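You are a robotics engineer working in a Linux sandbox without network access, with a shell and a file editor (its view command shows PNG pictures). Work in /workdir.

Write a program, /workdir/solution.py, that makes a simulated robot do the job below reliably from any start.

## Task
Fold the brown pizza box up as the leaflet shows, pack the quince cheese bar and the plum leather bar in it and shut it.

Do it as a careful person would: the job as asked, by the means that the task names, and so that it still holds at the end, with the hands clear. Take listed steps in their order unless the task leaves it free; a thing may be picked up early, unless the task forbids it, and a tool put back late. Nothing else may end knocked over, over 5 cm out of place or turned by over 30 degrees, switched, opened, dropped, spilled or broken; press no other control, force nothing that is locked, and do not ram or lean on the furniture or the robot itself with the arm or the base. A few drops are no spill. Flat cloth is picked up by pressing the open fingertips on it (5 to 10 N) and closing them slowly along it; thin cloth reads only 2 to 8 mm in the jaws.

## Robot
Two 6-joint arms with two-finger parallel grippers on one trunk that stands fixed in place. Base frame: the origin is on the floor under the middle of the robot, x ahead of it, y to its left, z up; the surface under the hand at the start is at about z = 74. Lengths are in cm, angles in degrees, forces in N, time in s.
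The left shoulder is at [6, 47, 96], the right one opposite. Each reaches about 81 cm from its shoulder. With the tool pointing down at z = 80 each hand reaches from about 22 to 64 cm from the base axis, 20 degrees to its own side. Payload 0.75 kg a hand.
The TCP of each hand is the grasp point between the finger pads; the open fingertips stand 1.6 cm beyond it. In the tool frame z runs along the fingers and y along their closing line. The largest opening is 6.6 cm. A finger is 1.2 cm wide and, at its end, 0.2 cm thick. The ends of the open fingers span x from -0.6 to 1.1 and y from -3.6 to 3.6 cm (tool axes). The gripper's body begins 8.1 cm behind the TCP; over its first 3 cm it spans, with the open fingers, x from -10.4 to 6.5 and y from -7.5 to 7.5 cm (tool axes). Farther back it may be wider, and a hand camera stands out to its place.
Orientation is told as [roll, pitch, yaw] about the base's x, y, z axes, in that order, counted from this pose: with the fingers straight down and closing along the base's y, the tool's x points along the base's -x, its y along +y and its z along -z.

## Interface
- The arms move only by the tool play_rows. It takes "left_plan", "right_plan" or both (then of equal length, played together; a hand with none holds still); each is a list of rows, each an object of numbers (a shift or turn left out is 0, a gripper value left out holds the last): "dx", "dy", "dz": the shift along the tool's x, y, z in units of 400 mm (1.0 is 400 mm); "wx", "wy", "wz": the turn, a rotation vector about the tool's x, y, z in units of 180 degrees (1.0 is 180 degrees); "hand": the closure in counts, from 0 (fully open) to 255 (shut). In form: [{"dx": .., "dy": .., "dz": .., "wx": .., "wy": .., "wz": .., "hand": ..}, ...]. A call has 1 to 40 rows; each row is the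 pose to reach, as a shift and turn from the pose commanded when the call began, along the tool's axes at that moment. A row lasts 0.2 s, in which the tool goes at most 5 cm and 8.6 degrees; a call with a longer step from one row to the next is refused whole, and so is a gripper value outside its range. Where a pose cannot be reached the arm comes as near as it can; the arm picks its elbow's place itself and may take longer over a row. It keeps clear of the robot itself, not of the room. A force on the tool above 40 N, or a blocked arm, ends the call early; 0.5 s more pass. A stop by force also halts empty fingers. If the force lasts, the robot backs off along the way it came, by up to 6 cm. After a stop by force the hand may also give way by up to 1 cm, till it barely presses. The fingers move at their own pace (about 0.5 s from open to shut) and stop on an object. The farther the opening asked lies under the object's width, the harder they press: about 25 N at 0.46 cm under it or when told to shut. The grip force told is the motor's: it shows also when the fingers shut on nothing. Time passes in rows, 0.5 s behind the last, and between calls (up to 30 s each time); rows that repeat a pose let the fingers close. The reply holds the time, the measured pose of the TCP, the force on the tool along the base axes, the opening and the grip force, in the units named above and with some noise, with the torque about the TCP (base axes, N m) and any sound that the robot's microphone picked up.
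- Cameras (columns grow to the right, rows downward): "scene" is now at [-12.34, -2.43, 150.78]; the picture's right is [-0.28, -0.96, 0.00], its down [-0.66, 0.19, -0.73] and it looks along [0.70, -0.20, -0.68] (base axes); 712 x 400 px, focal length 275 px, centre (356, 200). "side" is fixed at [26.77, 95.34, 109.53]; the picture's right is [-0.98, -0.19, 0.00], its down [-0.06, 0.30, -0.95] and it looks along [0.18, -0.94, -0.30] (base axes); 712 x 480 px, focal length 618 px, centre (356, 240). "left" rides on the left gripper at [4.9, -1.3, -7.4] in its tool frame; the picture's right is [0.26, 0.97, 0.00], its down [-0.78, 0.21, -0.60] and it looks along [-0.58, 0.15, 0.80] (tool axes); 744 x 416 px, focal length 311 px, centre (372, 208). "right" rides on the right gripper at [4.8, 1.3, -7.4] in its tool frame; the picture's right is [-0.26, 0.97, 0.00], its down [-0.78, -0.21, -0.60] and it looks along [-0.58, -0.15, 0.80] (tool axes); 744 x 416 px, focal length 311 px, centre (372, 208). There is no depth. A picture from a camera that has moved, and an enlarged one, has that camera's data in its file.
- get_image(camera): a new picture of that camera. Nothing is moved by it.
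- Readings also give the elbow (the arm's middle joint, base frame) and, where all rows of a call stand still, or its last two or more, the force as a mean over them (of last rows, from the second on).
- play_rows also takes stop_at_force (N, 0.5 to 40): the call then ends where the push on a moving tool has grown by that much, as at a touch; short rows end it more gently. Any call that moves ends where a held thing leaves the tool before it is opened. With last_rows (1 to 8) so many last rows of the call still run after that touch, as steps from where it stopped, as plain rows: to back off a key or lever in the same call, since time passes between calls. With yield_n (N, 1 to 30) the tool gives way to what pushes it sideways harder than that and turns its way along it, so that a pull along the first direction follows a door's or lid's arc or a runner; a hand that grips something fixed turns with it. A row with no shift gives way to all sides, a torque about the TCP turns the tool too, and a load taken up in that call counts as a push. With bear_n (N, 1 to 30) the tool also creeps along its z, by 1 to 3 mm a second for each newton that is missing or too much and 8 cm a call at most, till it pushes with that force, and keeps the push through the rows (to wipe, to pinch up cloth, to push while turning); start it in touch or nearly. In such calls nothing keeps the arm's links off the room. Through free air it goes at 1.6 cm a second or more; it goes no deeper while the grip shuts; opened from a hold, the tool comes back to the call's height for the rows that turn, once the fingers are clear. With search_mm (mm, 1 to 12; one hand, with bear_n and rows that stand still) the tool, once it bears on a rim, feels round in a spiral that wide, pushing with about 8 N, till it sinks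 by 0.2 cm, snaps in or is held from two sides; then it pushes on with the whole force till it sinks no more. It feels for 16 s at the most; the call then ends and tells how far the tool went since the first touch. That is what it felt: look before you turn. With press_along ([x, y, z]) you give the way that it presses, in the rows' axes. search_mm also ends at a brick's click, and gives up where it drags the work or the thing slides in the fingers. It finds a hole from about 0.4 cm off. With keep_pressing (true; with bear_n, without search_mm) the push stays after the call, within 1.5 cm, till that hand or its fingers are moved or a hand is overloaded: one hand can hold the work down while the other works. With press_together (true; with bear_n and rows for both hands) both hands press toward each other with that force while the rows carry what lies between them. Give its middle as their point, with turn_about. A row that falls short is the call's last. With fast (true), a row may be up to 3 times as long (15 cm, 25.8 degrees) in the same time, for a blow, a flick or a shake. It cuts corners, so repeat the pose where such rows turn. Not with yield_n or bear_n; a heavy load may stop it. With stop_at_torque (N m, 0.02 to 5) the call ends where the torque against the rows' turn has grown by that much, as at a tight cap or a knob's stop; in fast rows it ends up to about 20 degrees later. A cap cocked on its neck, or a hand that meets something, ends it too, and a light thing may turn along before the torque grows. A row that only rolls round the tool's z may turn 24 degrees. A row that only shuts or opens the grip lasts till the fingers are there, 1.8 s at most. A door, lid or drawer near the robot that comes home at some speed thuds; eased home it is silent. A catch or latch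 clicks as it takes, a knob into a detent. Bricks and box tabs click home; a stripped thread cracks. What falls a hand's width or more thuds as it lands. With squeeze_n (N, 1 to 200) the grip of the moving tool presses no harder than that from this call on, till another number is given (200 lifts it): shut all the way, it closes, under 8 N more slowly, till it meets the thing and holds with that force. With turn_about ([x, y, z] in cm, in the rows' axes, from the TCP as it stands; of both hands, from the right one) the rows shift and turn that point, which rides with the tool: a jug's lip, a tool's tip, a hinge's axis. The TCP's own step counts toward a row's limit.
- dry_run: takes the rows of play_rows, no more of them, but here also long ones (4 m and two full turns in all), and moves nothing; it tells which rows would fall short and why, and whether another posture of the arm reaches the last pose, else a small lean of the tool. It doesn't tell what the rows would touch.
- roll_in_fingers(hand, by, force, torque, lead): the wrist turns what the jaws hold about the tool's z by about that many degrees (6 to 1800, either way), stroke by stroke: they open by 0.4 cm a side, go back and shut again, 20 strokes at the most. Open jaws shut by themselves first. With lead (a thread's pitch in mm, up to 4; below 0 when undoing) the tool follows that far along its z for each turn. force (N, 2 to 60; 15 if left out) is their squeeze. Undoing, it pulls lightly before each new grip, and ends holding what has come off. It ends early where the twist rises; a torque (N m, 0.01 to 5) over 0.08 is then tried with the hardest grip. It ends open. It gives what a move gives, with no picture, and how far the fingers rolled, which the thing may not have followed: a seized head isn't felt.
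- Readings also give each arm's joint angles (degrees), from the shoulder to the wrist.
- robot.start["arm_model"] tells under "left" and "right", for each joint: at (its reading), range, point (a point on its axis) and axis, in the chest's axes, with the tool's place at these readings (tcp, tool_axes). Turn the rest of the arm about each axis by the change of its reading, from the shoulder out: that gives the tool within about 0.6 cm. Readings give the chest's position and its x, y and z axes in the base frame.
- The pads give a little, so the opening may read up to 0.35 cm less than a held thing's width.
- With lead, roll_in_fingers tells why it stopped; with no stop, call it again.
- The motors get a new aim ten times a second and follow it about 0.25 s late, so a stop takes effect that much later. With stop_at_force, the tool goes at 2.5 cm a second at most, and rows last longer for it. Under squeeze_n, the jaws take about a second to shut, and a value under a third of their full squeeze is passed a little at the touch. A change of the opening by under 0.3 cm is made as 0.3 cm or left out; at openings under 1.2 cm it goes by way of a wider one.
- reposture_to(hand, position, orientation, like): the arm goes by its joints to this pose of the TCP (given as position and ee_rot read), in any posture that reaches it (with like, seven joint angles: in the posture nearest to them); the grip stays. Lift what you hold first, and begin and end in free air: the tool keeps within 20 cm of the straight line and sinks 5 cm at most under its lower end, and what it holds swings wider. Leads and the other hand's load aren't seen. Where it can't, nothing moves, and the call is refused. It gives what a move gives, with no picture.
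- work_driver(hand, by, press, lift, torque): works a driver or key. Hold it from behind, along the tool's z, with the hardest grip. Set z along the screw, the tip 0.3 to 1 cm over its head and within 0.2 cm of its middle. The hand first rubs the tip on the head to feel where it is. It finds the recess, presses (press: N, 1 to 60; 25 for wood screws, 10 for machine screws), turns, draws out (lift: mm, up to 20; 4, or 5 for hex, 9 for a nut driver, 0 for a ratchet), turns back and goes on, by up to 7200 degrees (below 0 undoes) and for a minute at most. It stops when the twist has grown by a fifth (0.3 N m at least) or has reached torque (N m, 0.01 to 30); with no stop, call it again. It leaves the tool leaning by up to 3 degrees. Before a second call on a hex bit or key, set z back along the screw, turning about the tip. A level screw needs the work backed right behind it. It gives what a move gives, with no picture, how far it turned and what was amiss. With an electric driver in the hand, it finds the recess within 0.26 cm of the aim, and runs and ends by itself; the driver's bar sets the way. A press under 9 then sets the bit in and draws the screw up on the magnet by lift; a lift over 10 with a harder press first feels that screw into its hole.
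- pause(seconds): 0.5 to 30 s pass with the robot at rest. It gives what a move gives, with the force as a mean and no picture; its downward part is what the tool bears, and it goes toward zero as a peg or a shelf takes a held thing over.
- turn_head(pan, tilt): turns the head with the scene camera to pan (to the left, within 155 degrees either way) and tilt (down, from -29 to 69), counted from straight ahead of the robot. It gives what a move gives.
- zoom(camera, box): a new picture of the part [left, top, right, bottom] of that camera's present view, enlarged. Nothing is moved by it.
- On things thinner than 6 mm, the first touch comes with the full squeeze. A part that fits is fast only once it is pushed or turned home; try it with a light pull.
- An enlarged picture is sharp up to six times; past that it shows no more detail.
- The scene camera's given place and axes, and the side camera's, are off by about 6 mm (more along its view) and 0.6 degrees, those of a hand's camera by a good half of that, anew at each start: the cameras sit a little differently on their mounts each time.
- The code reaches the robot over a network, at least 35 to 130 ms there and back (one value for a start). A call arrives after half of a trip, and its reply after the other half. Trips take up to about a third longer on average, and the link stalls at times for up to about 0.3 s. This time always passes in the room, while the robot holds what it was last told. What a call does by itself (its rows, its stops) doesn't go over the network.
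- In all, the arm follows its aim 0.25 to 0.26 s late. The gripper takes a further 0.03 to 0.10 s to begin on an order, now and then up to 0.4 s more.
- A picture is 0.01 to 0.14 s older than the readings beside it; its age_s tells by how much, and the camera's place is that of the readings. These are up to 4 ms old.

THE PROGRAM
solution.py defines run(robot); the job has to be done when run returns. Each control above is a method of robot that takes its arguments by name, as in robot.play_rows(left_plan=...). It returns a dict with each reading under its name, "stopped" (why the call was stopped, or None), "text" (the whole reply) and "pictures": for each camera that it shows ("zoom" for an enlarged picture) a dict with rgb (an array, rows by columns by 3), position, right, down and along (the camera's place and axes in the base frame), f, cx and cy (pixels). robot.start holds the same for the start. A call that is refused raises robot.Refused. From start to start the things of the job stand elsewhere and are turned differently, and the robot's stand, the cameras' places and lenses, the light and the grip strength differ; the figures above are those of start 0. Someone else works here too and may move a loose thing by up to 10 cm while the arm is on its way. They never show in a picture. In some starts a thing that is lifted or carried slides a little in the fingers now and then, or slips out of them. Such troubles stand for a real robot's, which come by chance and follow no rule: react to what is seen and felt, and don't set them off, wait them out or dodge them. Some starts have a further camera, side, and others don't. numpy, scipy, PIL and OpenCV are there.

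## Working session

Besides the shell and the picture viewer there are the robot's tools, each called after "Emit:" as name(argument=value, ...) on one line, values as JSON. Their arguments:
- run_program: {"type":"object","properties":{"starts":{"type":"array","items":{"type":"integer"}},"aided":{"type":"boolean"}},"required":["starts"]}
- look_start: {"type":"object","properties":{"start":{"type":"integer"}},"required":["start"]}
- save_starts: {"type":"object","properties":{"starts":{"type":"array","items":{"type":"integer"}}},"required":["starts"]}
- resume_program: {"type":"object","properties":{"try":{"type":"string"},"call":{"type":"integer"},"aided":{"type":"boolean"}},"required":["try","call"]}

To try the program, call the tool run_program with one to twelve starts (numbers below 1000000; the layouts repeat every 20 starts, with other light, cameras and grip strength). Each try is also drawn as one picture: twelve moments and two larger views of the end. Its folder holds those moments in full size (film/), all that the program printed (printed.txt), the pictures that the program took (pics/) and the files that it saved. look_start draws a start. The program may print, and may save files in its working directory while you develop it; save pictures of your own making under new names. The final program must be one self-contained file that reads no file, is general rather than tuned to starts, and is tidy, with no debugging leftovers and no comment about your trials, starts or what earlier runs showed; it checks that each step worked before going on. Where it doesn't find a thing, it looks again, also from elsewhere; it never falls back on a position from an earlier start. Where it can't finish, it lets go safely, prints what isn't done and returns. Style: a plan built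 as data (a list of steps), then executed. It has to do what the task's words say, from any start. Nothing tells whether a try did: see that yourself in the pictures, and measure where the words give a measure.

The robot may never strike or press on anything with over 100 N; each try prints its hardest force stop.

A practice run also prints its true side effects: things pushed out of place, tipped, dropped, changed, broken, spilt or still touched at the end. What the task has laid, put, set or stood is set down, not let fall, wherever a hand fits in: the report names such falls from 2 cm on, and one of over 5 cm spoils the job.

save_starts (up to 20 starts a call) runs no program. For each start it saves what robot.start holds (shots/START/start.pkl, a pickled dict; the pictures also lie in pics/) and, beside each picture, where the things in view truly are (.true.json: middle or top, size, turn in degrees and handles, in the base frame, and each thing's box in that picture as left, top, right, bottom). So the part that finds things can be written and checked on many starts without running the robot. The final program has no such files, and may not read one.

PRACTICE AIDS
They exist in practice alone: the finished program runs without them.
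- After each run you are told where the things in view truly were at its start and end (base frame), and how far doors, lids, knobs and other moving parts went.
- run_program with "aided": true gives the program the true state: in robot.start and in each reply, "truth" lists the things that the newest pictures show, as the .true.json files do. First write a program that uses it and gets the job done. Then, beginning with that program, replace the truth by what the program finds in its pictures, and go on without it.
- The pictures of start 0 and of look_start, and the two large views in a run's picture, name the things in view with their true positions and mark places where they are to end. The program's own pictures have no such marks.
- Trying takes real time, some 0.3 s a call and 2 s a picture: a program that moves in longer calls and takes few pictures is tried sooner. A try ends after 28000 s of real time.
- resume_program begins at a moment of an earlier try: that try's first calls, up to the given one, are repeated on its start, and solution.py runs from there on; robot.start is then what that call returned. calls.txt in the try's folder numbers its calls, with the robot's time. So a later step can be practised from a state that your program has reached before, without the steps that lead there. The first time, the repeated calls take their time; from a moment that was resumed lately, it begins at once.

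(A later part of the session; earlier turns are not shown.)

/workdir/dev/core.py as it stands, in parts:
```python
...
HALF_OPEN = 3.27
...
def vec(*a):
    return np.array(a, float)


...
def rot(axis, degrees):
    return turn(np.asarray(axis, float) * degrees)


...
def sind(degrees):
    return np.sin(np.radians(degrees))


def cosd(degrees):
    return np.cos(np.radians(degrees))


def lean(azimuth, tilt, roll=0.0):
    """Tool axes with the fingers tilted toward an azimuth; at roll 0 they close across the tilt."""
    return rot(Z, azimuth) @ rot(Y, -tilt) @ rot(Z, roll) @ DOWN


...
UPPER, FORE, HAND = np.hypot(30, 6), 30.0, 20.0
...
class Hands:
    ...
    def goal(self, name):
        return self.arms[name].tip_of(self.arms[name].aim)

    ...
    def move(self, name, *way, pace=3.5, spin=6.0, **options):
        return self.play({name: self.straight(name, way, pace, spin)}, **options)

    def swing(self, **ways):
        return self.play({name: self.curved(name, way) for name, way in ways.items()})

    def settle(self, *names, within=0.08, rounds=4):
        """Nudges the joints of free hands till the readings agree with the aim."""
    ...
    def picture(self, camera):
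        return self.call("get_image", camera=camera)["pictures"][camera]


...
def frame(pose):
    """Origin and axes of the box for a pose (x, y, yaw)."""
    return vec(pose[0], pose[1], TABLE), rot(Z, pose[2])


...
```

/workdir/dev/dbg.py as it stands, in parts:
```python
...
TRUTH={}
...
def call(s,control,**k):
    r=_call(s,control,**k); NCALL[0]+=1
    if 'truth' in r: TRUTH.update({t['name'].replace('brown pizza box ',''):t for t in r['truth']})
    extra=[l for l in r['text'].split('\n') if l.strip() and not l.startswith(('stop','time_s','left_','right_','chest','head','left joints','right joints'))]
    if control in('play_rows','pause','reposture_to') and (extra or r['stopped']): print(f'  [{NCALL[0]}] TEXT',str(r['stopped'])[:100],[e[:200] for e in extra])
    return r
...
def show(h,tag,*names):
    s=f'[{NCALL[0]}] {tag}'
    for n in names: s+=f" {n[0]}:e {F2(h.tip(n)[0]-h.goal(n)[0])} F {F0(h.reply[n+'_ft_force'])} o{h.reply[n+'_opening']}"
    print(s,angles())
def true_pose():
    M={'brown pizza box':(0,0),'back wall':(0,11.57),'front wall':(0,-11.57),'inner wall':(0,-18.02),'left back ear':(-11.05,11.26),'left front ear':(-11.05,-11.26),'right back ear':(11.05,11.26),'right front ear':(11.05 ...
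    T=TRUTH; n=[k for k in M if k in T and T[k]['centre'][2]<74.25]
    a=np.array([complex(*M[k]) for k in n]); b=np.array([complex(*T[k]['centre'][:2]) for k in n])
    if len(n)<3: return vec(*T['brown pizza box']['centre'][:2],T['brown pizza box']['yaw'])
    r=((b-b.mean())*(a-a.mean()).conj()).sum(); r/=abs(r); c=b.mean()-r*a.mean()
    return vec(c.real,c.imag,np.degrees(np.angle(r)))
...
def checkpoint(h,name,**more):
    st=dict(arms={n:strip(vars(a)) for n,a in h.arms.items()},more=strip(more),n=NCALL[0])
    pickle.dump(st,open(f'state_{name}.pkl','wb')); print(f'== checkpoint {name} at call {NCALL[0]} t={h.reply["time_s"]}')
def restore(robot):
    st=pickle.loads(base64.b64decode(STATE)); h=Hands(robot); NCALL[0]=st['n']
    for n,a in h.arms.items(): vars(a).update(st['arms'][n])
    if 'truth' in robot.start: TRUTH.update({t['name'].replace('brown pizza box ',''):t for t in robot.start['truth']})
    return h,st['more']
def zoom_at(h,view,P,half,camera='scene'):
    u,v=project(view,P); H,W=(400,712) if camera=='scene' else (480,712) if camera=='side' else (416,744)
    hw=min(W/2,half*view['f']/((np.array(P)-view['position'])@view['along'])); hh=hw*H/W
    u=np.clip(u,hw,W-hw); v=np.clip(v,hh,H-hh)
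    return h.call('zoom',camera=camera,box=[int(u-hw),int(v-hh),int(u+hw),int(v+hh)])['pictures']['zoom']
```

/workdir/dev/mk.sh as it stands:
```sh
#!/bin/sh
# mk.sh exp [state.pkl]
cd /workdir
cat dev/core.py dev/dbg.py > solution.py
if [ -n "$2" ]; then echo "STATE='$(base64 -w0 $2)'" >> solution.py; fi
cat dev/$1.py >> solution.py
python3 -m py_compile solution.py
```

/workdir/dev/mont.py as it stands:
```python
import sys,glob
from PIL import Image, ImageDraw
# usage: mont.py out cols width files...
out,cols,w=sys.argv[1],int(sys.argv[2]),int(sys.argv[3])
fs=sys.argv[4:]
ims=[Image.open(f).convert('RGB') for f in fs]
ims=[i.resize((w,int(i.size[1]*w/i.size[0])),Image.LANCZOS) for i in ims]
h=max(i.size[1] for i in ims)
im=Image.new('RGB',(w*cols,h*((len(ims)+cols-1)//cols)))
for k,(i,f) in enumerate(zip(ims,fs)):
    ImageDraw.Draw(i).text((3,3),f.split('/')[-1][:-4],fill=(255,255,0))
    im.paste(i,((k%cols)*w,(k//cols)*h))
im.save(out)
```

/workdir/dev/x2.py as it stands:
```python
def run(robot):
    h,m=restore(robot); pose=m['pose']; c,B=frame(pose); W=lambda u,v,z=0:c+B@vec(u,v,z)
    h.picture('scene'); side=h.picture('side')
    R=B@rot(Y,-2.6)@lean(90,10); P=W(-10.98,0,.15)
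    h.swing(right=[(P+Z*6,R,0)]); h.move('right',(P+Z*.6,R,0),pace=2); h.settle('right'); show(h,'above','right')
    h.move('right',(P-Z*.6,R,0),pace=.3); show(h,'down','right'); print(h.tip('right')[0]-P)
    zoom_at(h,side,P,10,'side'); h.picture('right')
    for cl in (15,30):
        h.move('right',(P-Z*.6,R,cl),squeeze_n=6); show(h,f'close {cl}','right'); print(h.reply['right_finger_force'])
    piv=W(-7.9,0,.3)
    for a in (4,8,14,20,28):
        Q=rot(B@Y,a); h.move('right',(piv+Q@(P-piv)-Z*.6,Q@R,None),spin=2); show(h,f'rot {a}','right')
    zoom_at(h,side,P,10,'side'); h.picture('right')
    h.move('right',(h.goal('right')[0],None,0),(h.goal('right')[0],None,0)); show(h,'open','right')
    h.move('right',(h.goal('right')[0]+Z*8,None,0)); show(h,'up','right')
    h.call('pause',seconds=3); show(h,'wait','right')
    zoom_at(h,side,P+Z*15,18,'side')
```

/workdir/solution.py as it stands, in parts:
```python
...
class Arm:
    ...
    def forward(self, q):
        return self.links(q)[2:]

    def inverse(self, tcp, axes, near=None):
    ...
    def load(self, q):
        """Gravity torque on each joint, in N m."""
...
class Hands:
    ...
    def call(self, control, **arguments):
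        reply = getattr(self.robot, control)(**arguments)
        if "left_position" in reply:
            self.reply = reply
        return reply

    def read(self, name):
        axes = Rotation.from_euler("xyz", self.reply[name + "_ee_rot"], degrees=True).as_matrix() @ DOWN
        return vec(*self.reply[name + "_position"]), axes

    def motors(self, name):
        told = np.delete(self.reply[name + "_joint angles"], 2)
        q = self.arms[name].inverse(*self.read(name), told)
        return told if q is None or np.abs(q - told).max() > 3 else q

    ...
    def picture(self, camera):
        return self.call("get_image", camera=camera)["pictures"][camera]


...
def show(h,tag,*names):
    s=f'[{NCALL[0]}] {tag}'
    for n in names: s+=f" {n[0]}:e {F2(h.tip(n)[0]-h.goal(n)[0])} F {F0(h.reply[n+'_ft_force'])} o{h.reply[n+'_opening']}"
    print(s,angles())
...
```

Emit:
resume_program(try="011_start0", call=43, aided=true)

```text
start 0: the program crashed; ended at 79 s after 2 calls; force stops 0; side effects: none; picture: runs/012_start0/film.png
truly, at the start (base frame, cm): brown pizza box middle [42.2, 10.4, 74.1], turned -10.0 degrees; quince cheese bar middle [37.3, -24.0, 74.8], turned -64.0 degrees; brown pizza box inside top [42.2, 10.5, 74.3], turned -10.0 degrees; plum leather bar middle [63.2, -18.3, 74.8], turned -99.0 degrees; brown pizza box left front ear middle [29.3, 1.3, 74.1], turned to -0.0 degrees (shut 90.0, open 0.0); brown pizza box left side middle [31.3, 12.3, 74.1], turned to -0.0 degrees (shut 90.0, open 0.0); brown pizza box inner wall middle [39.0, -7.4, 74.1], turned to -0.0 degrees (shut 90.0, open 0.0); brown pizza box front wall middle [40.1, -1.0, 74.1], turned to -0.0 degrees (shut 90.0, open 0.0); brown pizza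 box wall top middle [39.5, -4.2, 74.1], turned to -0.0 degrees (shut 90.0, open 0.0); brown pizza box left back ear middle [33.3, 23.4, 74.1], turned to 0.0 degrees (shut 90.0, open 0.0); brown pizza box back wall middle [44.2, 21.8, 74.1], turned to -0.0 degrees (shut 90.0, open 0.0); brown pizza box right front ear middle [51.0, -2.7, 74.1], turned to -0.0 degrees (shut 90.0, open 0.0); brown pizza box right side middle [53.1, 8.4, 74.1], turned to -0.0 degrees (shut 90.0, open 0.0); brown pizza box left lid wing middle [36.5, 34.8, 74.1], turned to 0.0 degrees (shut 90.0, open 0.0); brown pizza box right back ear middle [55.0, 19.5, 74.1], turned to 0.0 degrees (shut 90.0, open 0.0)
truly, at the end (base frame, cm): brown pizza box middle [42.2, 10.4, 74.1], turned -10.0 degrees; quince cheese bar middle [37.3, -24.0, 74.8], turned -64.0 degrees; brown pizza box inside top [42.2, 10.5, 74.3], turned -10.0 degrees; plum leather bar middle [63.2, -18.3, 74.8], turned -99.0 degrees; brown pizza box left lid wing middle [36.5, 34.8, 74.1], turned to 0.0 degrees (shut 90.0, open 0.0); brown pizza box lid flap middle [48.1, 43.0, 74.1], turned to 0.0 degrees (shut 90.0, open 0.0); brown pizza box lid middle [46.2, 32.6, 74.1], turned to 0.0 degrees (shut 90.0, open 0.0); brown pizza box left back ear middle [33.3, 23.4, 74.1], turned to 0.0 degrees (shut 90.0, open 0.0); brown pizza box back wall middle [44.2, 21.8, 74.1], turned to -0.0 degrees (shut 90.0, open 0.0); brown pizza box right lid wing middle [56.1, 31.2, 74.1], turned to 0.0 degrees (shut 90.0, open 0.0); brown pizza box left side middle [31.3, 12.3, 74.1], turned to -0.0 degrees (shut 90.0, open 0.0); brown pizza box right back ear middle [55.0, 19.5, 74.1], turned to 0.0 degrees (shut 90.0, open 0.0); brown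 pizza box inner wall middle [39.0, -7.4, 74.1], turned to -0.0 degrees (shut 90.0, open 0.0)
truly, parts that move: brown pizza box left front ear turns from 90 (shut) to 0 (open) degrees: -0 at the start, -0 to -0 on the way, -0 at the end; brown pizza box left side turns from 90 (shut) to 0 (open) degrees: -0 at the start, -0 to -0 on the way, -0 at the end; brown pizza box inner wall turns from 90 (shut) to 0 (open) degrees: -0 at the start, -0 to -0 on the way, -0 at the end; brown pizza box front wall turns from 90 (shut) to 0 (open) degrees: -0 at the start, -0 to -0 on the way, -0 at the end; brown pizza box wall top turns from 90 (shut) to 0 (open) degrees: -0 at the start, -0 to -0 on the way, -0 at the end; brown pizza box left back ear turns from 90 (shut) to 0 (open) degrees: 0 at the start, 0 to 0 on the way, 0 at the end; brown pizza box back wall turns from 90 (shut) to 0 (open) degrees: -0 at the start, -0 to -0 on the way, -0 at the end; brown pizza box right front ear turns from 90 (shut) to 0 (open) degrees: -0 at the start, -0 to -0 on the way, -0 at the end
Traceback (most recent call last):
  File "solution.py", line 533, in run
    h.swing(right=[(P+Z*6,R,0)]); h.move('right',(P+Z*.6,R,0),pace=2); h.settle('right'); show(h,'above','right')
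    ~~~~~~~^^^^^^^^^^^^^^^^^^^^^
  File "solution.py", line 248, in swing
    return self.play({name: self.curved(name, way) for name, way in ways.items()})
                            ~~~~~~~~~~~^^^^^^^^^^^
  File "solution.py", line 213, in curved
    q1 = arm.motors_at(tip, axes)
  File "solution.py", line 133, in motors_at
    raise Failed(f"the {self.name} hand does not reach {np.round(tip, 1)}")
<run_path>.Failed: the right hand does not reach [31.2 12.7 80.2]
```

```bash
cd /workdir && cat > dev/mock.py <<'E'
"""Runs solution.py against a kinematic stand-in, to catch reach errors and typos."""
import sys,os,pickle,numpy as np,io,contextlib
G={}; exec(compile(open('/workdir/solution.py').read(),'solution.py','exec'),G)
from scipy.spatial.transform import Rotation as Ro
os.chdir('/workdir/tmp')
class Mock:
    class Refused(Exception): pass
    def __init__(s):
        s.start=pickle.load(open('/workdir/shots/0/start.pkl','rb')); s.r=dict(s.start,text='',stopped=None); s.arms={n:G['Arm'](n) for n in('left','right')}; s.cmd={}
        for n in s.arms: s.cmd[n]=(np.array(s.r[n+'_position']),Ro.from_euler('xyz',s.r[n+'_ee_rot'],degrees=True).as_matrix()@G['DOWN'])
        if 'STATE' in G:
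            st=pickle.loads(G['base64'].b64decode(G['STATE']))
            for n in s.arms: s.cmd[n]=st['arms'][n]['sent']; s.r[n+'_joint angles']=list(np.insert(st['arms'][n]['aim'],2,0)); s.put(n)
            s.start=dict(s.r)
    def put(s,n):
        a=s.arms[n]; q=a.inverse(*s.cmd[n],np.delete(s.r[n+'_joint angles'],2))
        if G['margin'](q)<0: print('MOCK: command out of reach',n,s.cmd[n][0]); return
        q=q+G['DROOP']*a.load(q); p,R=a.forward(q)
        s.r[n+'_position']=list(p); s.r[n+'_ee_rot']=list(Ro.from_matrix(R@G['DOWN'].T).as_euler('xyz',degrees=True)); s.r[n+'_joint angles']=list(np.insert(q,2,0))
    def play_rows(s,**k):
        for n in s.arms:
            if n+'_plan' in k:
                p0,R0=s.cmd[n]; pp,RR=p0,R0; assert len(k[n+'_plan'])<=40
                for r in k[n+'_plan']:
                    p=p0+R0@np.array([r.get(a,0) for a in('dx','dy','dz')])*40; R=R0@Ro.from_rotvec(np.array([r.get(a,0) for a in('wx','wy','wz')])*np.pi).as_matrix()
                    d,w=np.linalg.norm(p-pp),np.degrees(Ro.from_matrix(RR.T@R).magnitude())
                    if d>5 or w>8.6: print('MOCK: row too long',n,d,w,p)
                    pp,RR=p,R; s.cmd[n]=(p,R); s.put(n)
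                    if 'hand' in r: s.r[n+'_opening']=round(6.6*(1-r['hand']/255),2)
                    b=p+np.array([(a,b,-9.6) for a,b in((-10.4,0),(6.5,0),(0,7.5),(0,-7.5))])@R.T
                    if b[:,2].min()<74.5 or b[:,0].min()<18.7: print('MOCK: body low/near',n,p.round(1),b.min(0).round(1))
                    if abs(s.r[n+'_joint angles'][5])<8: print('MOCK: wrist straight',n,p.round(1))
        return dict(s.r)
    def reposture_to(s,hand,position,orientation,like):
        s.cmd[hand]=(np.array(position),Ro.from_euler('xyz',orientation,degrees=True).as_matrix()@G['DOWN']); s.r[hand+'_joint angles']=like; s.put(hand); return dict(s.r)
    def get_image(s,camera): return dict(s.r,pictures={camera:s.start['pictures'].get(camera,s.start['pictures']['scene'])})
    def zoom(s,camera,box): return dict(s.r,pictures={'zoom':s.start['pictures'].get(camera,s.start['pictures']['scene'])})
    def pause(s,**k): return dict(s.r)
    turn_head=pause
G['MOCK']=True
buf=io.StringIO()
try:
    with contextlib.redirect_stdout(buf): G['run'](Mock())
    ok=True
except BaseException as e:
    import traceback; ok=False; tb=traceback.format_exc().split('\n')
L=buf.getvalue().split('\n'); M=[l for l in L if 'MOCK' in l]
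print('\n'.join(M[:6]+([f'... {len(M)} in all'] if len(M)>6 else [])))
print('mock ok' if ok else '\n'.join(L[-3:]+[l[:200] for l in tb if '~~' not in l and '^^' not in l][3:]))
E
echo 'python3 dev/mock.py' >> dev/mk.sh
sed -i "s/'right'/'left'/g; s/right=/left=/; s/right_/left_/; s/lean(90,10)/lean(-90,10)/" dev/x2.py; sh dev/mk.sh x2 runs/011_start0/state_cal.pkl
```

```text
mock ok
```

Emit:
resume_program(try="011_start0", call=43, aided=true)

```text
start 0: the program ran to its end; ended at 104 s after 21 calls; force stops 0; side effects: none; picture: runs/013_start0/film.png
truly, at the start (base frame, cm): brown pizza box middle [42.2, 10.4, 74.1], turned -10.0 degrees; quince cheese bar middle [37.3, -24.0, 74.8], turned -64.0 degrees; brown pizza box inside top [42.2, 10.5, 74.3], turned -10.0 degrees; plum leather bar middle [63.2, -18.3, 74.8], turned -99.0 degrees; brown pizza box left front ear middle [29.3, 1.3, 74.1], turned to -0.0 degrees (shut 90.0, open 0.0); brown pizza box left side middle [31.3, 12.3, 74.1], turned to -0.0 degrees (shut 90.0, open 0.0); brown pizza box inner wall middle [39.0, -7.4, 74.1], turned to -0.0 degrees (shut 90.0, open 0.0); brown pizza box front wall middle [40.1, -1.0, 74.1], turned to -0.0 degrees (shut 90.0, open 0.0); brown pizza box wall top middle [39.5, -4.2, 74.1], turned to -0.0 degrees (shut 90.0, open 0.0); brown pizza box left back ear middle [33.3, 23.4, 74.1], turned to 0.0 degrees (shut 90.0, open 0.0); brown pizza box back wall middle [44.2, 21.8, 74.1], turned to -0.0 degrees (shut 90.0, open 0.0); brown pizza box right front ear middle [51.0, -2.7, 74.1], turned to -0.0 degrees (shut 90.0, open 0.0); brown pizza box right side middle [53.1, 8.4, 74.1], turned to -0.0 degrees (shut 90.0,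 open 0.0); brown pizza box left lid wing middle [36.5, 34.8, 74.1], turned to 0.0 degrees (shut 90.0, open 0.0); brown pizza box right back ear middle [55.0, 19.5, 74.1], turned to 0.0 degrees (shut 90.0, open 0.0)
truly, at the end (base frame, cm): brown pizza box middle [42.2, 10.2, 74.2], turned -10.0 degrees; quince cheese bar middle [37.3, -24.0, 74.8], turned -64.0 degrees; brown pizza box inside top [42.2, 10.4, 74.3], turned -10.0 degrees; plum leather bar middle [63.2, -18.3, 74.8], turned -99.0 degrees; brown pizza box left side middle [31.3, 12.2, 74.2], turned to 0.1 degrees (shut 90.0, open 0.0); brown pizza box left back ear middle [33.3, 23.3, 74.2], turned to 0.0 degrees (shut 90.0, open 0.0); brown pizza box left front ear middle [29.3, 1.1, 74.2], turned to 0.0 degrees (shut 90.0, open 0.0); brown pizza box back wall middle [44.2, 21.6, 74.2], turned to 0.0 degrees (shut 90.0, open 0.0); brown pizza box front wall middle [40.1, -1.2, 74.2], turned to 0.0 degrees (shut 90.0, open 0.0); brown pizza box wall top middle [39.5, -4.4, 74.2], turned to -0.0 degrees (shut 90.0, open 0.0); brown pizza box inner wall middle [39.0, -7.5, 74.2], turned to -0.0 degrees (shut 90.0, open 0.0); brown pizza box right side middle [53.1, 8.2, 74.2], turned to 0.0 degrees (shut 90.0, open 0.0); brown pizza box left lid wing middle [36.5, 34.6, 74.2], turned to 0.0 degrees (shut 90.0, open 0.0); brown pizza box right back ear middle [55.1, 19.3, 74.2], turned to 0.0 degrees (shut 90.0, open 0.0); brown pizza box right front ear middle [51.1, -2.8, 74.2], turned to 0.0 degrees (shut 90.0, open 0.0); brown pizza box lid middle [46.2, 32.5, 74.2], turned to -0.0 degrees (shut 90.0, open 0.0)
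truly, parts that move: brown pizza box left front ear turns from 90 (shut) to 0 (open) degrees: -0 at the start, -0 to -0 on the way, 0 at the end; brown pizza box left side turns from 90 (shut) to 0 (open) degrees: -0 at the start, -0 to 6.4 on the way, 0.1 at the end; brown pizza box inner wall turns from 90 (shut) to 0 (open) degrees: -0 at the start, -0 to -0 on the way, -0 at the end; brown pizza box front wall turns from 90 (shut) to 0 (open) degrees: -0 at the start, -0 to -0 on the way, 0 at the end; brown pizza box wall top turns from 90 (shut) to 0 (open) degrees: -0 at the start, -0 to -0 on the way, -0 at the end; brown pizza box left back ear turns from 90 (shut) to 0 (open) degrees: 0 at the start, 0 to 0 on the way, 0 at the end; brown pizza box back wall turns from 90 (shut) to 0 (open) degrees: -0 at the start, -0 to -0 on the way, 0 at the end; brown pizza box right front ear turns from 90 (shut) to 0 (open) degrees: -0 at the start, -0 to -0 on the way, 0 at the end
[48] above l:e 0.00,-0.06,0.00 F 2,-1,5 o6.6 |  @42.2,10.4,74.1 -10 t0
[49] down l:e 0.04,-0.08,0.66 F -2,4,25 o6.6 |  @42.2,10.3,74.1 -10 t0
[ 0.04 -0.08  0.06]
[52] close 15 l:e -0.10,-0.06,0.67 F -6,10,25 o6.36 |  @42.0,10.3,74.2 -10 t0
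4.3
[53] close 30 l:e -0.11,-0.06,0.66 F -5,9,26 o6.34 |  @42.0,10.3,74.1 -10 t0
4.1
[54] rot 4 l:e 0.14,-0.26,0.63 F -8,10,18 o6.06 | LS=2 @42.1,10.2,74.1 -10 t0
[55] rot 8 l:e 0.19,-0.32,0.64 F -9,11,18 o6.04 | LS=6 @42.2,10.2,74.1 -10 t0
[56] rot 14 l:e 0.30,-0.36,0.61 F -6,8,15 o5.75 |  @42.2,10.2,74.1 -10 t0
[57] rot 20 l:e 0.31,-0.41,0.61 F -7,7,13 o5.71 |  @42.2,10.2,74.1 -10 t0
[58] rot 28 l:e 0.31,-0.41,0.63 F -6,6,13 o5.75 |  @42.2,10.2,74.1 -10 t0
[61] open l:e 0.10,-0.40,0.77 F -5,7,16 o6.41 |  @42.2,10.2,74.1 -10 t0
[62] up l:e -0.08,-0.04,-0.22 F 0,0,-7 o6.6 |  @42.2,10.2,74.2 -10 t0
[63] wait l:e -0.04,-0.07,-0.09 F 2,-2,-6 o6.6 |  @42.2,10.2,74.2 -10 t0
```

```bash
cd /workdir && ls runs/013_start0/pics/*.png && python3 dev/mont.py tmp/a.png 2 700 $(ls runs/013_start0/pics/*.png | tail -5)
```

```text
runs/013_start0/pics/056_scene.png
runs/013_start0/pics/057_side.png
runs/013_start0/pics/063_zoom.png
runs/013_start0/pics/064_left.png
runs/013_start0/pics/074_zoom.png
runs/013_start0/pics/075_left.png
runs/013_start0/pics/080_zoom.png
```

View /workdir/tmp/a.png

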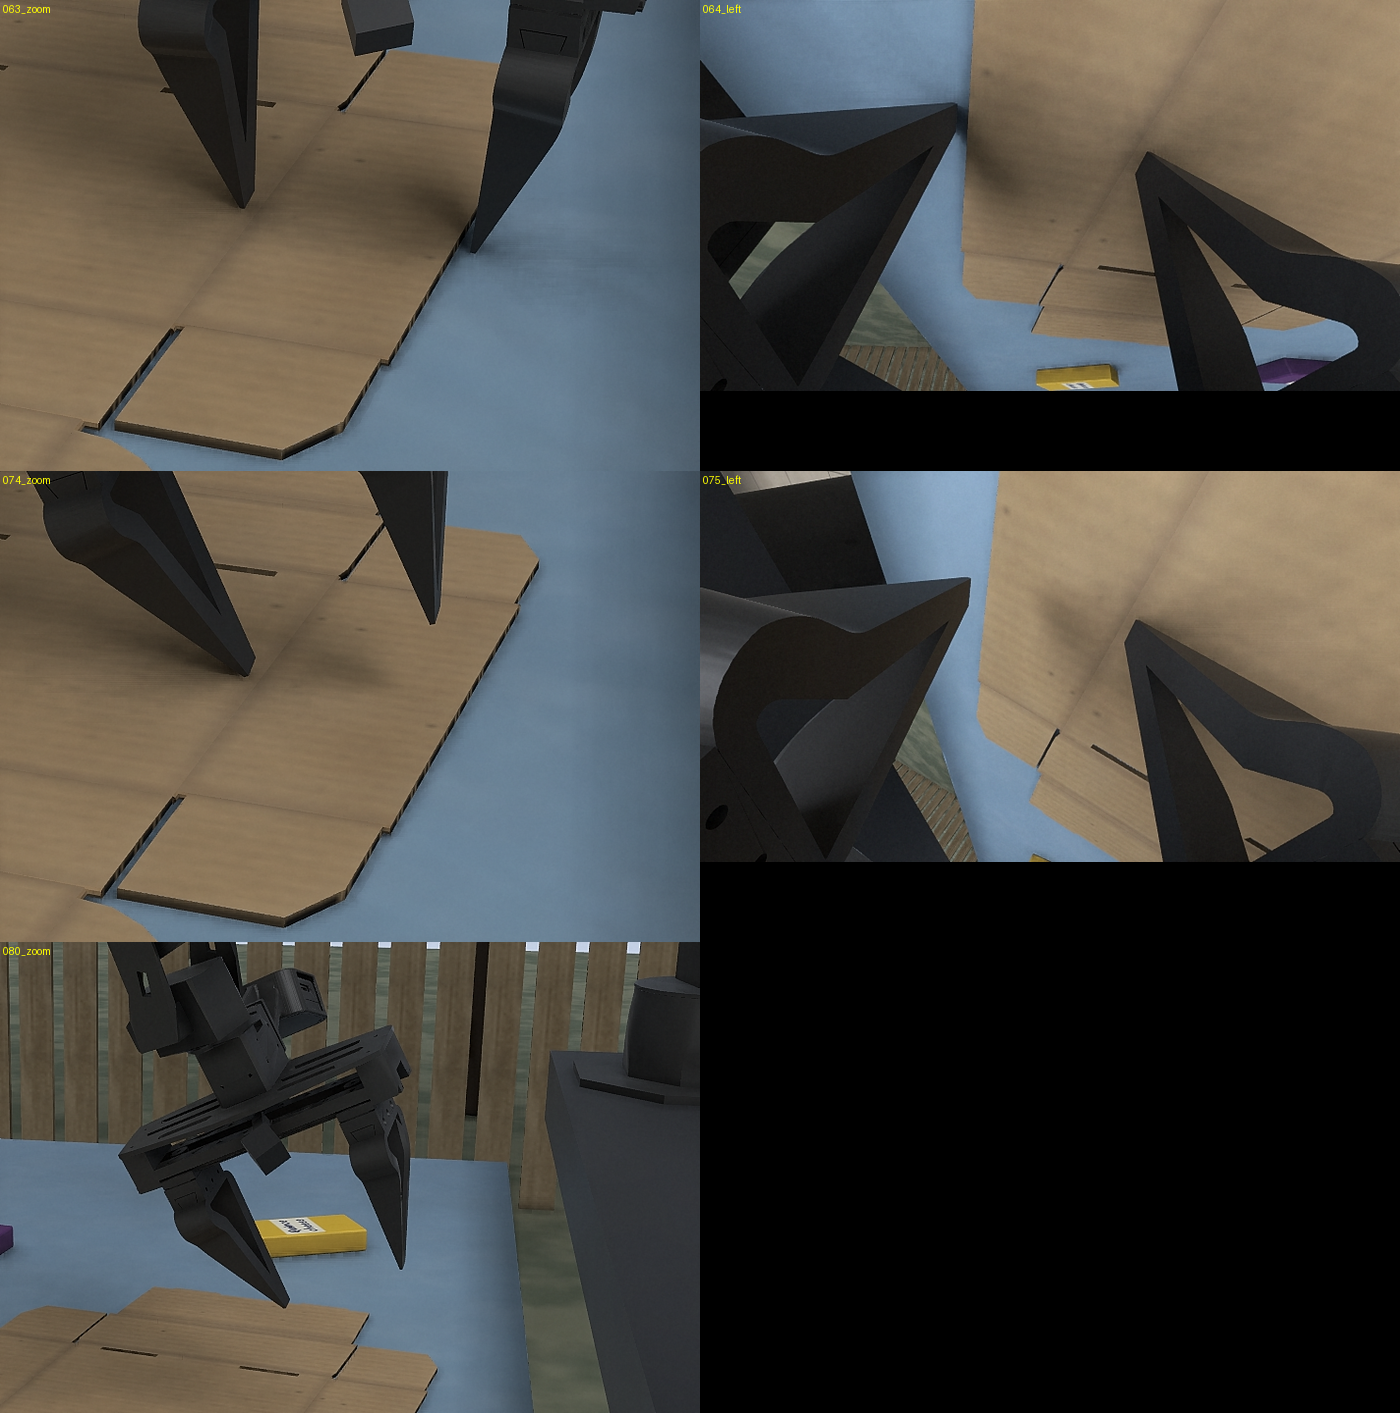

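```bash
cd /workdir && cat > dev/x2.py <<'E'
def run(robot):
    h,m=restore(robot); h.picture('scene'); side=h.picture('side'); p0=true_pose()
    def box():
        c,B=frame(m['pose']+true_pose()-p0); return B,lambda u,v,z=0:c+B@vec(u,v,z)
    for sq,dep,cl in ((6,.6,70),(10,.8,70),(16,.8,70)):
        B,W=box()
        R=B@rot(Y,-2.6)@lean(-90,10); P=W(-10.85,0,.15)
        h.swing(left=[(P+Z*3,R,0)]); h.move('left',(P+Z*.6,R,0),pace=2); h.settle('left')
        h.move('left',(P-Z*dep,R,0),pace=.3); show(h,'down','left')
        piv=W(-7.9,0,.3); way=[(P-Z*dep,R,cl)]*2
        h.move('left',*way,squeeze_n=sq); show(h,'closed','left'); print(h.reply['left_finger_force'])
        for aa in ((5,10,15),(20,25,30)):
            h.move('left',*[(piv+rot(B@Y,a)@(P-piv)-Z*dep,rot(B@Y,a)@R,None) for a in aa],spin=3); show(h,f'rot {aa}','left')
        zoom_at(h,side,P,10,'side')
        h.move('left',(h.goal('left')[0]+Z*3,None,0)); show(h,'up','left')
        if TRUTH['left side']['now']>3: break
E
sh dev/mk.sh x2 runs/011_start0/state_cal.pkl
```

```text
  File "solution.py", line 530, in run
    h,m=restore(robot); h.picture('scene'); side=h.picture('side'); p0=true_pose()
  File "solution.py", line 509, in true_pose
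    if len(n)<3: return vec(*T['brown pizza box']['centre'][:2],T['brown pizza box']['yaw'])
KeyError: 'brown pizza box'
```

Emit:
resume_program(try="011_start0", call=43, aided=true)

```text
start 0: the program ran to its end; ended at 99 s after 14 calls; force stops 0; side effects: none; picture: runs/014_start0/film.png
truly, at the start (base frame, cm): brown pizza box middle [42.2, 10.4, 74.1], turned -10.0 degrees; quince cheese bar middle [37.3, -24.0, 74.8], turned -64.0 degrees; brown pizza box inside top [42.2, 10.5, 74.3], turned -10.0 degrees; plum leather bar middle [63.2, -18.3, 74.8], turned -99.0 degrees; brown pizza box left front ear middle [29.3, 1.3, 74.1], turned to -0.0 degrees (shut 90.0, open 0.0); brown pizza box left side middle [31.3, 12.3, 74.1], turned to -0.0 degrees (shut 90.0, open 0.0); brown pizza box inner wall middle [39.0, -7.4, 74.1], turned to -0.0 degrees (shut 90.0, open 0.0); brown pizza box front wall middle [40.1, -1.0, 74.1], turned to -0.0 degrees (shut 90.0, open 0.0); brown pizza box wall top middle [39.5, -4.2, 74.1], turned to -0.0 degrees (shut 90.0, open 0.0); brown pizza box left back ear middle [33.3, 23.4, 74.1], turned to 0.0 degrees (shut 90.0, open 0.0); brown pizza box back wall middle [44.2, 21.8, 74.1], turned to -0.0 degrees (shut 90.0, open 0.0); brown pizza box right front ear middle [51.0, -2.7, 74.1], turned to -0.0 degrees (shut 90.0, open 0.0); brown pizza box right side middle [53.1, 8.4, 74.1], turned to -0.0 degrees (shut 90.0, open 0.0); brown pizza box left lid wing middle [36.5, 34.8, 74.1], turned to 0.0 degrees (shut 90.0, open 0.0); brown pizza box right back ear middle [55.0, 19.5, 74.1], turned to 0.0 degrees (shut 90.0, open 0.0)
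truly, at the end (base frame, cm): brown pizza box middle [42.4, 10.2, 74.2], turned -10.0 degrees; quince cheese bar middle [37.3, -24.0, 74.8], turned -64.0 degrees; brown pizza box inside top [42.4, 10.4, 74.3], turned -10.0 degrees; plum leather bar middle [63.2, -18.3, 74.8], turned -99.0 degrees; brown pizza box left side middle [31.5, 12.1, 74.6], turned to 9.4 degrees (shut 90.0, open 0.0); brown pizza box left back ear middle [33.5, 23.2, 74.6], turned to 0.0 degrees (shut 90.0, open 0.0); brown pizza box left front ear middle [29.6, 1.0, 74.6], turned to 0.0 degrees (shut 90.0, open 0.0); brown pizza box back wall middle [44.4, 21.6, 74.1], turned to -0.0 degrees (shut 90.0, open 0.0); brown pizza box front wall middle [40.4, -1.2, 74.2], turned to 0.0 degrees (shut 90.0, open 0.0); brown pizza box wall top middle [39.8, -4.4, 74.2], turned to -0.0 degrees (shut 90.0, open 0.0); brown pizza box inner wall middle [39.3, -7.5, 74.2], turned to -0.0 degrees (shut 90.0, open 0.0); brown pizza box right side middle [53.3, 8.3, 74.2], turned to 0.0 degrees (shut 90.0, open 0.0); brown pizza box left lid wing middle [36.6, 34.5, 74.2], turned to 0.0 degrees (shut 90.0, open 0.0); brown pizza box right back ear middle [55.2, 19.4, 74.2], turned to 0.0 degrees (shut 90.0, open 0.0); brown pizza box right front ear middle [51.3, -2.8, 74.2], turned to 0.0 degrees (shut 90.0, open 0.0); brown pizza box lid middle [46.3, 32.5, 74.1], turned to 0.0 degrees (shut 90.0, open 0.0)
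truly, parts that move: brown pizza box left front ear turns from 90 (shut) to 0 (open) degrees: -0 at the start, -0 to -0 on the way, 0 at the end; brown pizza box left side turns from 90 (shut) to 0 (open) degrees: -0 at the start, -0 to 31.2 on the way, 9.4 at the end; brown pizza box inner wall turns from 90 (shut) to 0 (open) degrees: -0 at the start, -0 to -0 on the way, -0 at the end; brown pizza box front wall turns from 90 (shut) to 0 (open) degrees: -0 at the start, -0 to -0 on the way, 0 at the end; brown pizza box wall top turns from 90 (shut) to 0 (open) degrees: -0 at the start, -0 to -0 on the way, -0 at the end; brown pizza box left back ear turns from 90 (shut) to 0 (open) degrees: 0 at the start, 0 to 0 on the way, 0 at the end; brown pizza box back wall turns from 90 (shut) to 0 (open) degrees: -0 at the start, -0 to -0 on the way, -0 at the end; brown pizza box right front ear turns from 90 (shut) to 0 (open) degrees: -0 at the start, -0 to -0 on the way, 0 at the end
[52] down l:e 0.00,0.01,0.67 F -7,9,25 o6.6 |  @42.2,10.3,74.1 -10 t0
[53] closed l:e 0.21,-0.06,0.64 F -6,8,21 o6.2 |  @42.3,10.3,74.1 -10 t0
6.9
[54] rot (5, 10, 15) l:e 0.34,-0.32,0.70 F -8,10,14 o6.06 | LS=15 @42.4,10.2,74.1 -10 t0
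[55] rot (20, 25, 30) l:e 0.39,-0.38,0.75 F -7,8,15 o5.97 | LS=31 @42.4,10.2,74.1 -10 t0
[57] up l:e 0.10,-0.04,-0.01 F 9,-9,-6 o6.57 | LS=9 @42.4,10.2,74.2 -10 t0
```

```bash
cd /workdir
cat >> dev/dbg.py <<'E'
MOCK=False
def tracker(m):
    p0=m.get('tp') if m.get('tp') is not None else (true_pose() if TRUTH else None)
    def box():
        d=true_pose()-p0 if TRUTH else 0
        c,B=frame(m['pose']+d); return B,lambda u,v,z=0:c+B@vec(u,v,z)
    return box
def now(n): return TRUTH[n]['now'] if TRUTH else 0
E
cat > dev/x2.py <<'E'
def run(robot):
    h,m=restore(robot); h.picture('scene'); side=h.picture('side'); box=tracker(m)
    for k,(top,cl) in enumerate(((45,70),(45,255),(45,255),(35,255),(45,255))):
        B,W=box(); dep=.5
        R=B@rot(Y,-2.6 if k==0 else 0)@lean(-90,10); P=W(-10.85,0,.15 if k==0 else .3)
        if k>=2: P=W(-8.15,0,.3+dep)
        if k>=3: P=W(-8.15,0,2+dep)
        h.move('left',(P+Z*6,R,0)); h.move('left',(P+Z*.6,R,0),pace=2); h.settle('left')
        h.move('left',(P-Z*dep,R,0),pace=.3)
        piv=W(-7.9,0,.3) if k<2 else W(-8.15,0,.15); way=[(P-Z*dep,R,cl)]*2
        h.move('left',*way,squeeze_n=6); h.call('pause',seconds=1); show(h,'closed','left')
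        for aa in ((5,10,15,20),np.linspace(25,top,5)):
            h.move('left',*[(piv+rot(B@Y,a)@(P-piv-Z*dep*(k>1))-Z*dep*(k<2),rot(B@Y,a)@R,None) for a in aa],spin=3); show(h,f'rot {aa[-1]}','left')
        zoom_at(h,side,P,10,'side')
        h.move('left',*[(h.goal('left')[0]+Z*.5,None,0)]*3); h.move('left',(h.goal('left')[0]+Z*5,None,0)); show(h,'up','left')
    h.call('pause',seconds=10); show(h,'wait')
    checkpoint(h,'side',**m)
E
sh dev/mk.sh x2 runs/011_start0/state_cal.pkl
```

```text
mock ok
```

Emit:
resume_program(try="011_start0", call=43, aided=true)

```text
start 0: the program crashed; ended at 179 s after 60 calls; force stops 0; side effects: none; picture: runs/015_start0/film.png
truly, at the start (base frame, cm): brown pizza box middle [42.2, 10.4, 74.1], turned -10.0 degrees; quince cheese bar middle [37.3, -24.0, 74.8], turned -64.0 degrees; brown pizza box inside top [42.2, 10.5, 74.3], turned -10.0 degrees; plum leather bar middle [63.2, -18.3, 74.8], turned -99.0 degrees; brown pizza box left front ear middle [29.3, 1.3, 74.1], turned to -0.0 degrees (shut 90.0, open 0.0); brown pizza box left side middle [31.3, 12.3, 74.1], turned to -0.0 degrees (shut 90.0, open 0.0); brown pizza box inner wall middle [39.0, -7.4, 74.1], turned to -0.0 degrees (shut 90.0, open 0.0); brown pizza box front wall middle [40.1, -1.0, 74.1], turned to -0.0 degrees (shut 90.0, open 0.0); brown pizza box wall top middle [39.5, -4.2, 74.1], turned to -0.0 degrees (shut 90.0, open 0.0); brown pizza box left back ear middle [33.3, 23.4, 74.1], turned to 0.0 degrees (shut 90.0, open 0.0); brown pizza box back wall middle [44.2, 21.8, 74.1], turned to -0.0 degrees (shut 90.0, open 0.0); brown pizza box right front ear middle [51.0, -2.7, 74.1], turned to -0.0 degrees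 (shut 90.0, open 0.0); brown pizza box right side middle [53.1, 8.4, 74.1], turned to -0.0 degrees (shut 90.0, open 0.0); brown pizza box left lid wing middle [36.5, 34.8, 74.1], turned to 0.0 degrees (shut 90.0, open 0.0); brown pizza box right back ear middle [55.0, 19.5, 74.1], turned to 0.0 degrees (shut 90.0, open 0.0)
truly, at the end (base frame, cm): brown pizza box middle [47.0, 9.5, 74.2], turned -7.0 degrees; quince cheese bar middle [37.3, -24.0, 74.8], turned -64.0 degrees; brown pizza box inside top [47.0, 9.6, 74.3], turned -7.0 degrees; plum leather bar middle [63.2, -18.3, 74.8], turned -99.0 degrees; brown pizza box left side middle [36.0, 10.8, 74.7], turned to 11.1 degrees (shut 90.0, open 0.0); brown pizza box left front ear middle [34.7, -0.4, 74.7], turned to 0.1 degrees (shut 90.0, open 0.0); brown pizza box left back ear middle [37.4, 22.0, 74.7], turned to 0.4 degrees (shut 90.0, open 0.0); brown pizza box front wall middle [45.6, -2.0, 74.2], turned to 0.1 degrees (shut 90.0, open 0.0); brown pizza box back wall middle [48.4, 21.0, 74.2], turned to 0.0 degrees (shut 90.0, open 0.0); brown pizza box wall top middle [45.2, -5.2, 74.2], turned to 0.2 degrees (shut 90.0, open 0.0); brown pizza box right side middle [57.9, 8.1, 74.2], turned to 0.2 degrees (shut 90.0, open 0.0); brown pizza box inner wall middle [44.8, -8.4, 74.2], turned to 0.2 degrees (shut 90.0, open 0.0); brown pizza box right front ear middle [56.6, -3.0, 74.2], turned to 0.3 degrees (shut 90.0, open 0.0); brown pizza box right back ear middle [59.3, 19.3, 74.2], turned to 0.4 degrees (shut 90.0, open 0.0); brown pizza box left lid wing middle [39.8, 33.5, 74.2], turned to 1.0 degrees (shut 90.0, open 0.0); brown pizza box lid middle [49.7, 31.9, 74.2], turned to -0.0 degrees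 (shut 90.0, open 0.0)
truly, parts that move: brown pizza box left front ear turns from 90 (shut) to 0 (open) degrees: -0 at the start, -0 to 0.1 on the way, 0.1 at the end; brown pizza box left side turns from 90 (shut) to 0 (open) degrees: -0 at the start, -0 to 62.6 on the way, 11.1 at the end; brown pizza box inner wall turns from 90 (shut) to 0 (open) degrees: -0 at the start, -0 to 0.2 on the way, 0.2 at the end; brown pizza box front wall turns from 90 (shut) to 0 (open) degrees: -0 at the start, -0 to 0.6 on the way, 0.1 at the end; brown pizza box wall top turns from 90 (shut) to 0 (open) degrees: -0 at the start, -0 to 0.2 on the way, 0.2 at the end; brown pizza box left back ear turns from 90 (shut) to 0 (open) degrees: 0 at the start, 0 to 0.4 on the way, 0.4 at the end; brown pizza box back wall turns from 90 (shut) to 0 (open) degrees: -0 at the start, -0 to 0.3 on the way, 0 at the end; brown pizza box right front ear turns from 90 (shut) to 0 (open) degrees: -0 at the start, -0 to 0.3 on the way, 0.3 at the end
[51] closed l:e -0.05,0.02,0.54 F -3,5,24 o6.45 |  @42.1,10.3,74.1 -10 t0
[52] rot 20 l:e 0.20,-0.25,0.59 F -8,9,15 o6.15 | LS=20 @42.2,10.2,74.1 -10 t0
[53] rot 45.0 l:e 0.24,-0.29,0.42 F -8,7,11 o5.01 | LS=17 @42.2,10.3,74.1 -10 t0
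[56] up l:e -0.04,-0.10,-0.20 F 10,-9,-7 o6.6 | LS=17 @42.4,10.2,74.2 -10 t0
[65] closed l:e 0.35,-0.26,0.52 F -3,4,12 o5.75 | LS=17 @42.5,10.0,74.1 -10 t0
[66] rot 20 l:e 0.22,-0.34,0.52 F -5,5,8 o5.24 | LS=38 @42.5,10.0,74.1 -10 t0
[67] rot 45.0 l:e 0.15,-0.34,0.46 F -8,7,8 o5.16 | LS=62 @42.4,10.1,74.1 -10 t0
[70] up l:e -0.16,-0.15,-0.02 F 10,-10,-8 o6.57 | LS=28 @42.5,10.2,74.2 -10 t0
[77] closed l:e 0.07,-0.02,0.10 F -0,0,6 o0.04 | LLW=1 LS=1 @44.2,10.4,74.3 -8 t1
[78] rot 20 l:e 0.09,-0.13,0.26 F -7,6,6 o0.0 | LLW=1 LS=4 @44.2,10.4,74.2 -8 t1
[79] rot 45.0 l:e 0.09,-0.09,0.37 F -13,8,8 o0.0 | LLW=1 LS=4 @44.2,10.5,74.2 -8 t0
[82] up l:e 0.07,-0.03,0.04 F 16,-13,-7 o6.6 | LLW=1 LS=11 @46.0,9.7,74.2 -8 t0
[88] closed l:e -0.14,0.08,-0.32 F 0,-1,2 o0.0 | LLW=1 LS=11 @46.0,9.7,74.2 -8 t0
[89] rot 20 l:e -0.13,0.05,-0.15 F -11,10,2 o0.0 | LLW=1 LS=11 @46.0,9.7,74.2 -8 t0
[90] rot 35.0 l:e -0.00,0.04,-0.10 F -16,12,3 o0.0 | LLW=1 LS=11 @46.0,9.7,74.2 -8 t0
[93] up l:e 0.05,-0.04,0.04 F 2,-1,-7 o6.6 | LLW=1 LS=11 @47.0,9.5,74.2 -7 t0
[102] closed l:e 0.11,0.01,-0.14 F -2,2,1 o0.0 | LLW=1 LS=11 @47.0,9.5,74.2 -7 t0
[103] rot 20 l:e 0.11,0.06,0.27 F -12,10,4 o0.0 | LLW=1 LS=11 @47.0,9.5,74.2 -7 t0
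Traceback (most recent call last):
  File "solution.py", line 549, in run
    h.move('left',*[(piv+rot(B@Y,a)@(P-piv-Z*dep*(k>1))-Z*dep*(k<2),rot(B@Y,a)@R,None) for a in aa],spin=3); show(h,f'rot {aa[-1]}','left')
    ~~~~~~^^^^^^^^^^^^^^^^^^^^^^^^^^^^^^^^^^^^^^^^^^^^^^^^^^^^^^^^^^^^^^^^^^^^^^^^^^^^^^^^^^^^^^^^^^^^^^^^^
  File "solution.py", line 245, in move
    return self.play({name: self.straight(name, way, pace, spin)}, **options)
                            ~~~~~~~~~~~~~^^^^^^^^^^^^^^^^^^^^^^^
  File "solution.py", line 202, in straight
    q = arm.motors_at(tip0 + (tip - tip0) * t, axes0 @ turn(swing * t), q)
  File "solution.py", line 133, in motors_at
    raise Failed(f"the {self.name} hand does not reach {np.round(tip, 1)}")
<run_path>.Failed: the left hand does not reach [39.6 10.5 75.6]
```

```bash
cd /workdir
cat > dev/x3.py <<'E'
def run(robot):
    h,m=restore(robot); h.picture('scene'); side=h.picture('side'); box=tracker(m)
    B,W=box(); Rh=B@lean(90,42); H=W(-1,-7,.3)
    R=B@lean(-90,25); off=B@X*HALF_OPEN
    arc=lambda a,r,dz=0: W(-8.15-r*cosd(a)-.1*sind(a),4,.15+r*sind(a)-.1*cosd(a)+dz)+off
    h.swing(right=[(H+Z*4,Rh,255)],left=[(arc(0,6.4,4),R,0)])
    h.move('right',(H+Z*1,Rh,255)); h.move('right',(H-Z*.7,Rh,255),pace=.5)
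    h.move('left',(arc(0,6.4,1),R,0)); h.settle('left'); h.move('left',(arc(0,6.4,.1),R,0),pace=.3); show(h,'down','left','right')
    h.move('left',(arc(0,5.3,.1),R,0),pace=.3); show(h,'in','left','right')
    prev=0
    for top in (60,90,110,130,150,170):
        rad=lambda a: 5.3 if top==60 else 4.6
        a0=prev if top==60 else max(now('left side')-15,20)
        if top>60: h.move('left',(arc(a0,7.5),R,0),(arc(a0,rad(a0)),R,0),pace=2)
        h.move('left',*[(arc(a,rad(a),.1),R,0) for a in np.arange(a0+5,top+1,5)]); show(h,f'at {top}','left','right')
        if top in (60,170): zoom_at(h,side,W(-8,0,3),14,'side')
        h.move('left',(arc(top,7.5),R,0),*[(arc(a,8.5),R,0) for a in np.arange(top,20,-15)]); show(h,'off')
        if now('left side')<15 and not MOCK: return
    h.call('pause',seconds=10); show(h,'wait')
    checkpoint(h,'side',**m)
E
sh dev/mk.sh x3 runs/011_start0/state_cal.pkl
```

```text
mock ok
```

Emit:
resume_program(try="011_start0", call=43, aided=true)

```text
start 0: the program ran to its end; ended at 97 s after 15 calls; force stops 0; side effects: sweets box is still touched; picture: runs/016_start0/film.png
truly, at the start (base frame, cm): brown pizza box middle [42.2, 10.4, 74.1], turned -10.0 degrees; quince cheese bar middle [37.3, -24.0, 74.8], turned -64.0 degrees; brown pizza box inside top [42.2, 10.5, 74.3], turned -10.0 degrees; plum leather bar middle [63.2, -18.3, 74.8], turned -99.0 degrees; brown pizza box left front ear middle [29.3, 1.3, 74.1], turned to -0.0 degrees (shut 90.0, open 0.0); brown pizza box left side middle [31.3, 12.3, 74.1], turned to -0.0 degrees (shut 90.0, open 0.0); brown pizza box inner wall middle [39.0, -7.4, 74.1], turned to -0.0 degrees (shut 90.0, open 0.0); brown pizza box front wall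 middle [40.1, -1.0, 74.1], turned to -0.0 degrees (shut 90.0, open 0.0); brown pizza box wall top middle [39.5, -4.2, 74.1], turned to -0.0 degrees (shut 90.0, open 0.0); brown pizza box left back ear middle [33.3, 23.4, 74.1], turned to 0.0 degrees (shut 90.0, open 0.0); brown pizza box back wall middle [44.2, 21.8, 74.1], turned to -0.0 degrees (shut 90.0, open 0.0); brown pizza box right front ear middle [51.0, -2.7, 74.1], turned to -0.0 degrees (shut 90.0, open 0.0); brown pizza box right side middle [53.1, 8.4, 74.1], turned to -0.0 degrees (shut 90.0, open 0.0); brown pizza box left lid wing middle [36.5, 34.8, 74.1], turned to 0.0 degrees (shut 90.0, open 0.0); brown pizza box right back ear middle [55.0, 19.5, 74.1], turned to 0.0 degrees (shut 90.0, open 0.0)
truly, at the end (base frame, cm): brown pizza box middle [42.6, 10.7, 74.1], turned -10.0 degrees; quince cheese bar middle [37.3, -24.0, 74.8], turned -64.0 degrees; brown pizza box inside top [42.7, 10.9, 74.3], turned -10.0 degrees; plum leather bar middle [63.2, -18.3, 74.8], turned -99.0 degrees; brown pizza box front wall middle [40.6, -0.7, 74.2], turned to 0.0 degrees (shut 90.0, open 0.0); brown pizza box left side middle [31.7, 12.7, 74.2], turned to 0.0 degrees (shut 90.0, open 0.0); brown pizza box wall top middle [40.0, -3.8, 74.2], turned to -0.0 degrees (shut 90.0, open 0.0); brown pizza box left back ear middle [33.8, 23.8, 74.2], turned to 0.0 degrees (shut 90.0, open 0.0); brown pizza box inner wall middle [39.4, -7.0, 74.2], turned to -0.0 degrees (shut 90.0, open 0.0); brown pizza box left front ear middle [29.7, 1.6, 74.2], turned to 0.0 degrees (shut 90.0, open 0.0); brown pizza box right front ear middle [51.5, -2.3, 74.2], turned to 0.0 degrees (shut 90.0, open 0.0); brown pizza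 box right side middle [53.5, 8.8, 74.2], turned to 0.0 degrees (shut 90.0, open 0.0); brown pizza box back wall middle [44.7, 22.1, 74.2], turned to -0.0 degrees (shut 90.0, open 0.0); brown pizza box left lid wing middle [36.9, 35.1, 74.2], turned to 0.0 degrees (shut 90.0, open 0.0); brown pizza box right back ear middle [55.5, 19.8, 74.2], turned to 0.0 degrees (shut 90.0, open 0.0); brown pizza box lid middle [46.7, 33.0, 74.2], turned to 0.0 degrees (shut 90.0, open 0.0)
truly, parts that move: brown pizza box left front ear turns from 90 (shut) to 0 (open) degrees: -0 at the start, -0 to -0 on the way, 0 at the end; brown pizza box left side turns from 90 (shut) to 0 (open) degrees: -0 at the start, -0 to -0 on the way, 0 at the end; brown pizza box inner wall turns from 90 (shut) to 0 (open) degrees: -0 at the start, -0 to -0 on the way, -0 at the end; brown pizza box front wall turns from 90 (shut) to 0 (open) degrees: -0 at the start, -0 to -0 on the way, 0 at the end; brown pizza box wall top turns from 90 (shut) to 0 (open) degrees: -0 at the start, -0 to -0 on the way, -0 at the end; brown pizza box left back ear turns from 90 (shut) to 0 (open) degrees: 0 at the start, 0 to 0 on the way, 0 at the end; brown pizza box back wall turns from 90 (shut) to 0 (open) degrees: -0 at the start, -0 to -0 on the way, -0 at the end; brown pizza box right front ear turns from 90 (shut) to 0 (open) degrees: -0 at the start, -0 to -0 on the way, 0 at the end
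[54] down l:e 0.19,-0.10,0.33 F -7,8,13 o6.5 r:e 0.36,0.41,1.07 F -5,-8,11 o0.0 |  @42.4,10.8,74.1 -10 t0
[55] in l:e -0.42,-0.18,0.33 F -14,12,15 o6.42 r:e 0.51,0.34,1.07 F -6,-10,13 o0.0 |  @42.6,10.7,74.1 -10 t0
[56] at 60 l:e -0.08,-0.06,-0.07 F -7,4,2 o6.6 r:e 0.52,0.37,1.08 F -5,-7,11 o0.0 |  @42.6,10.7,74.1 -10 t0
[58] off |  @42.6,10.7,74.1 -10 t0
```

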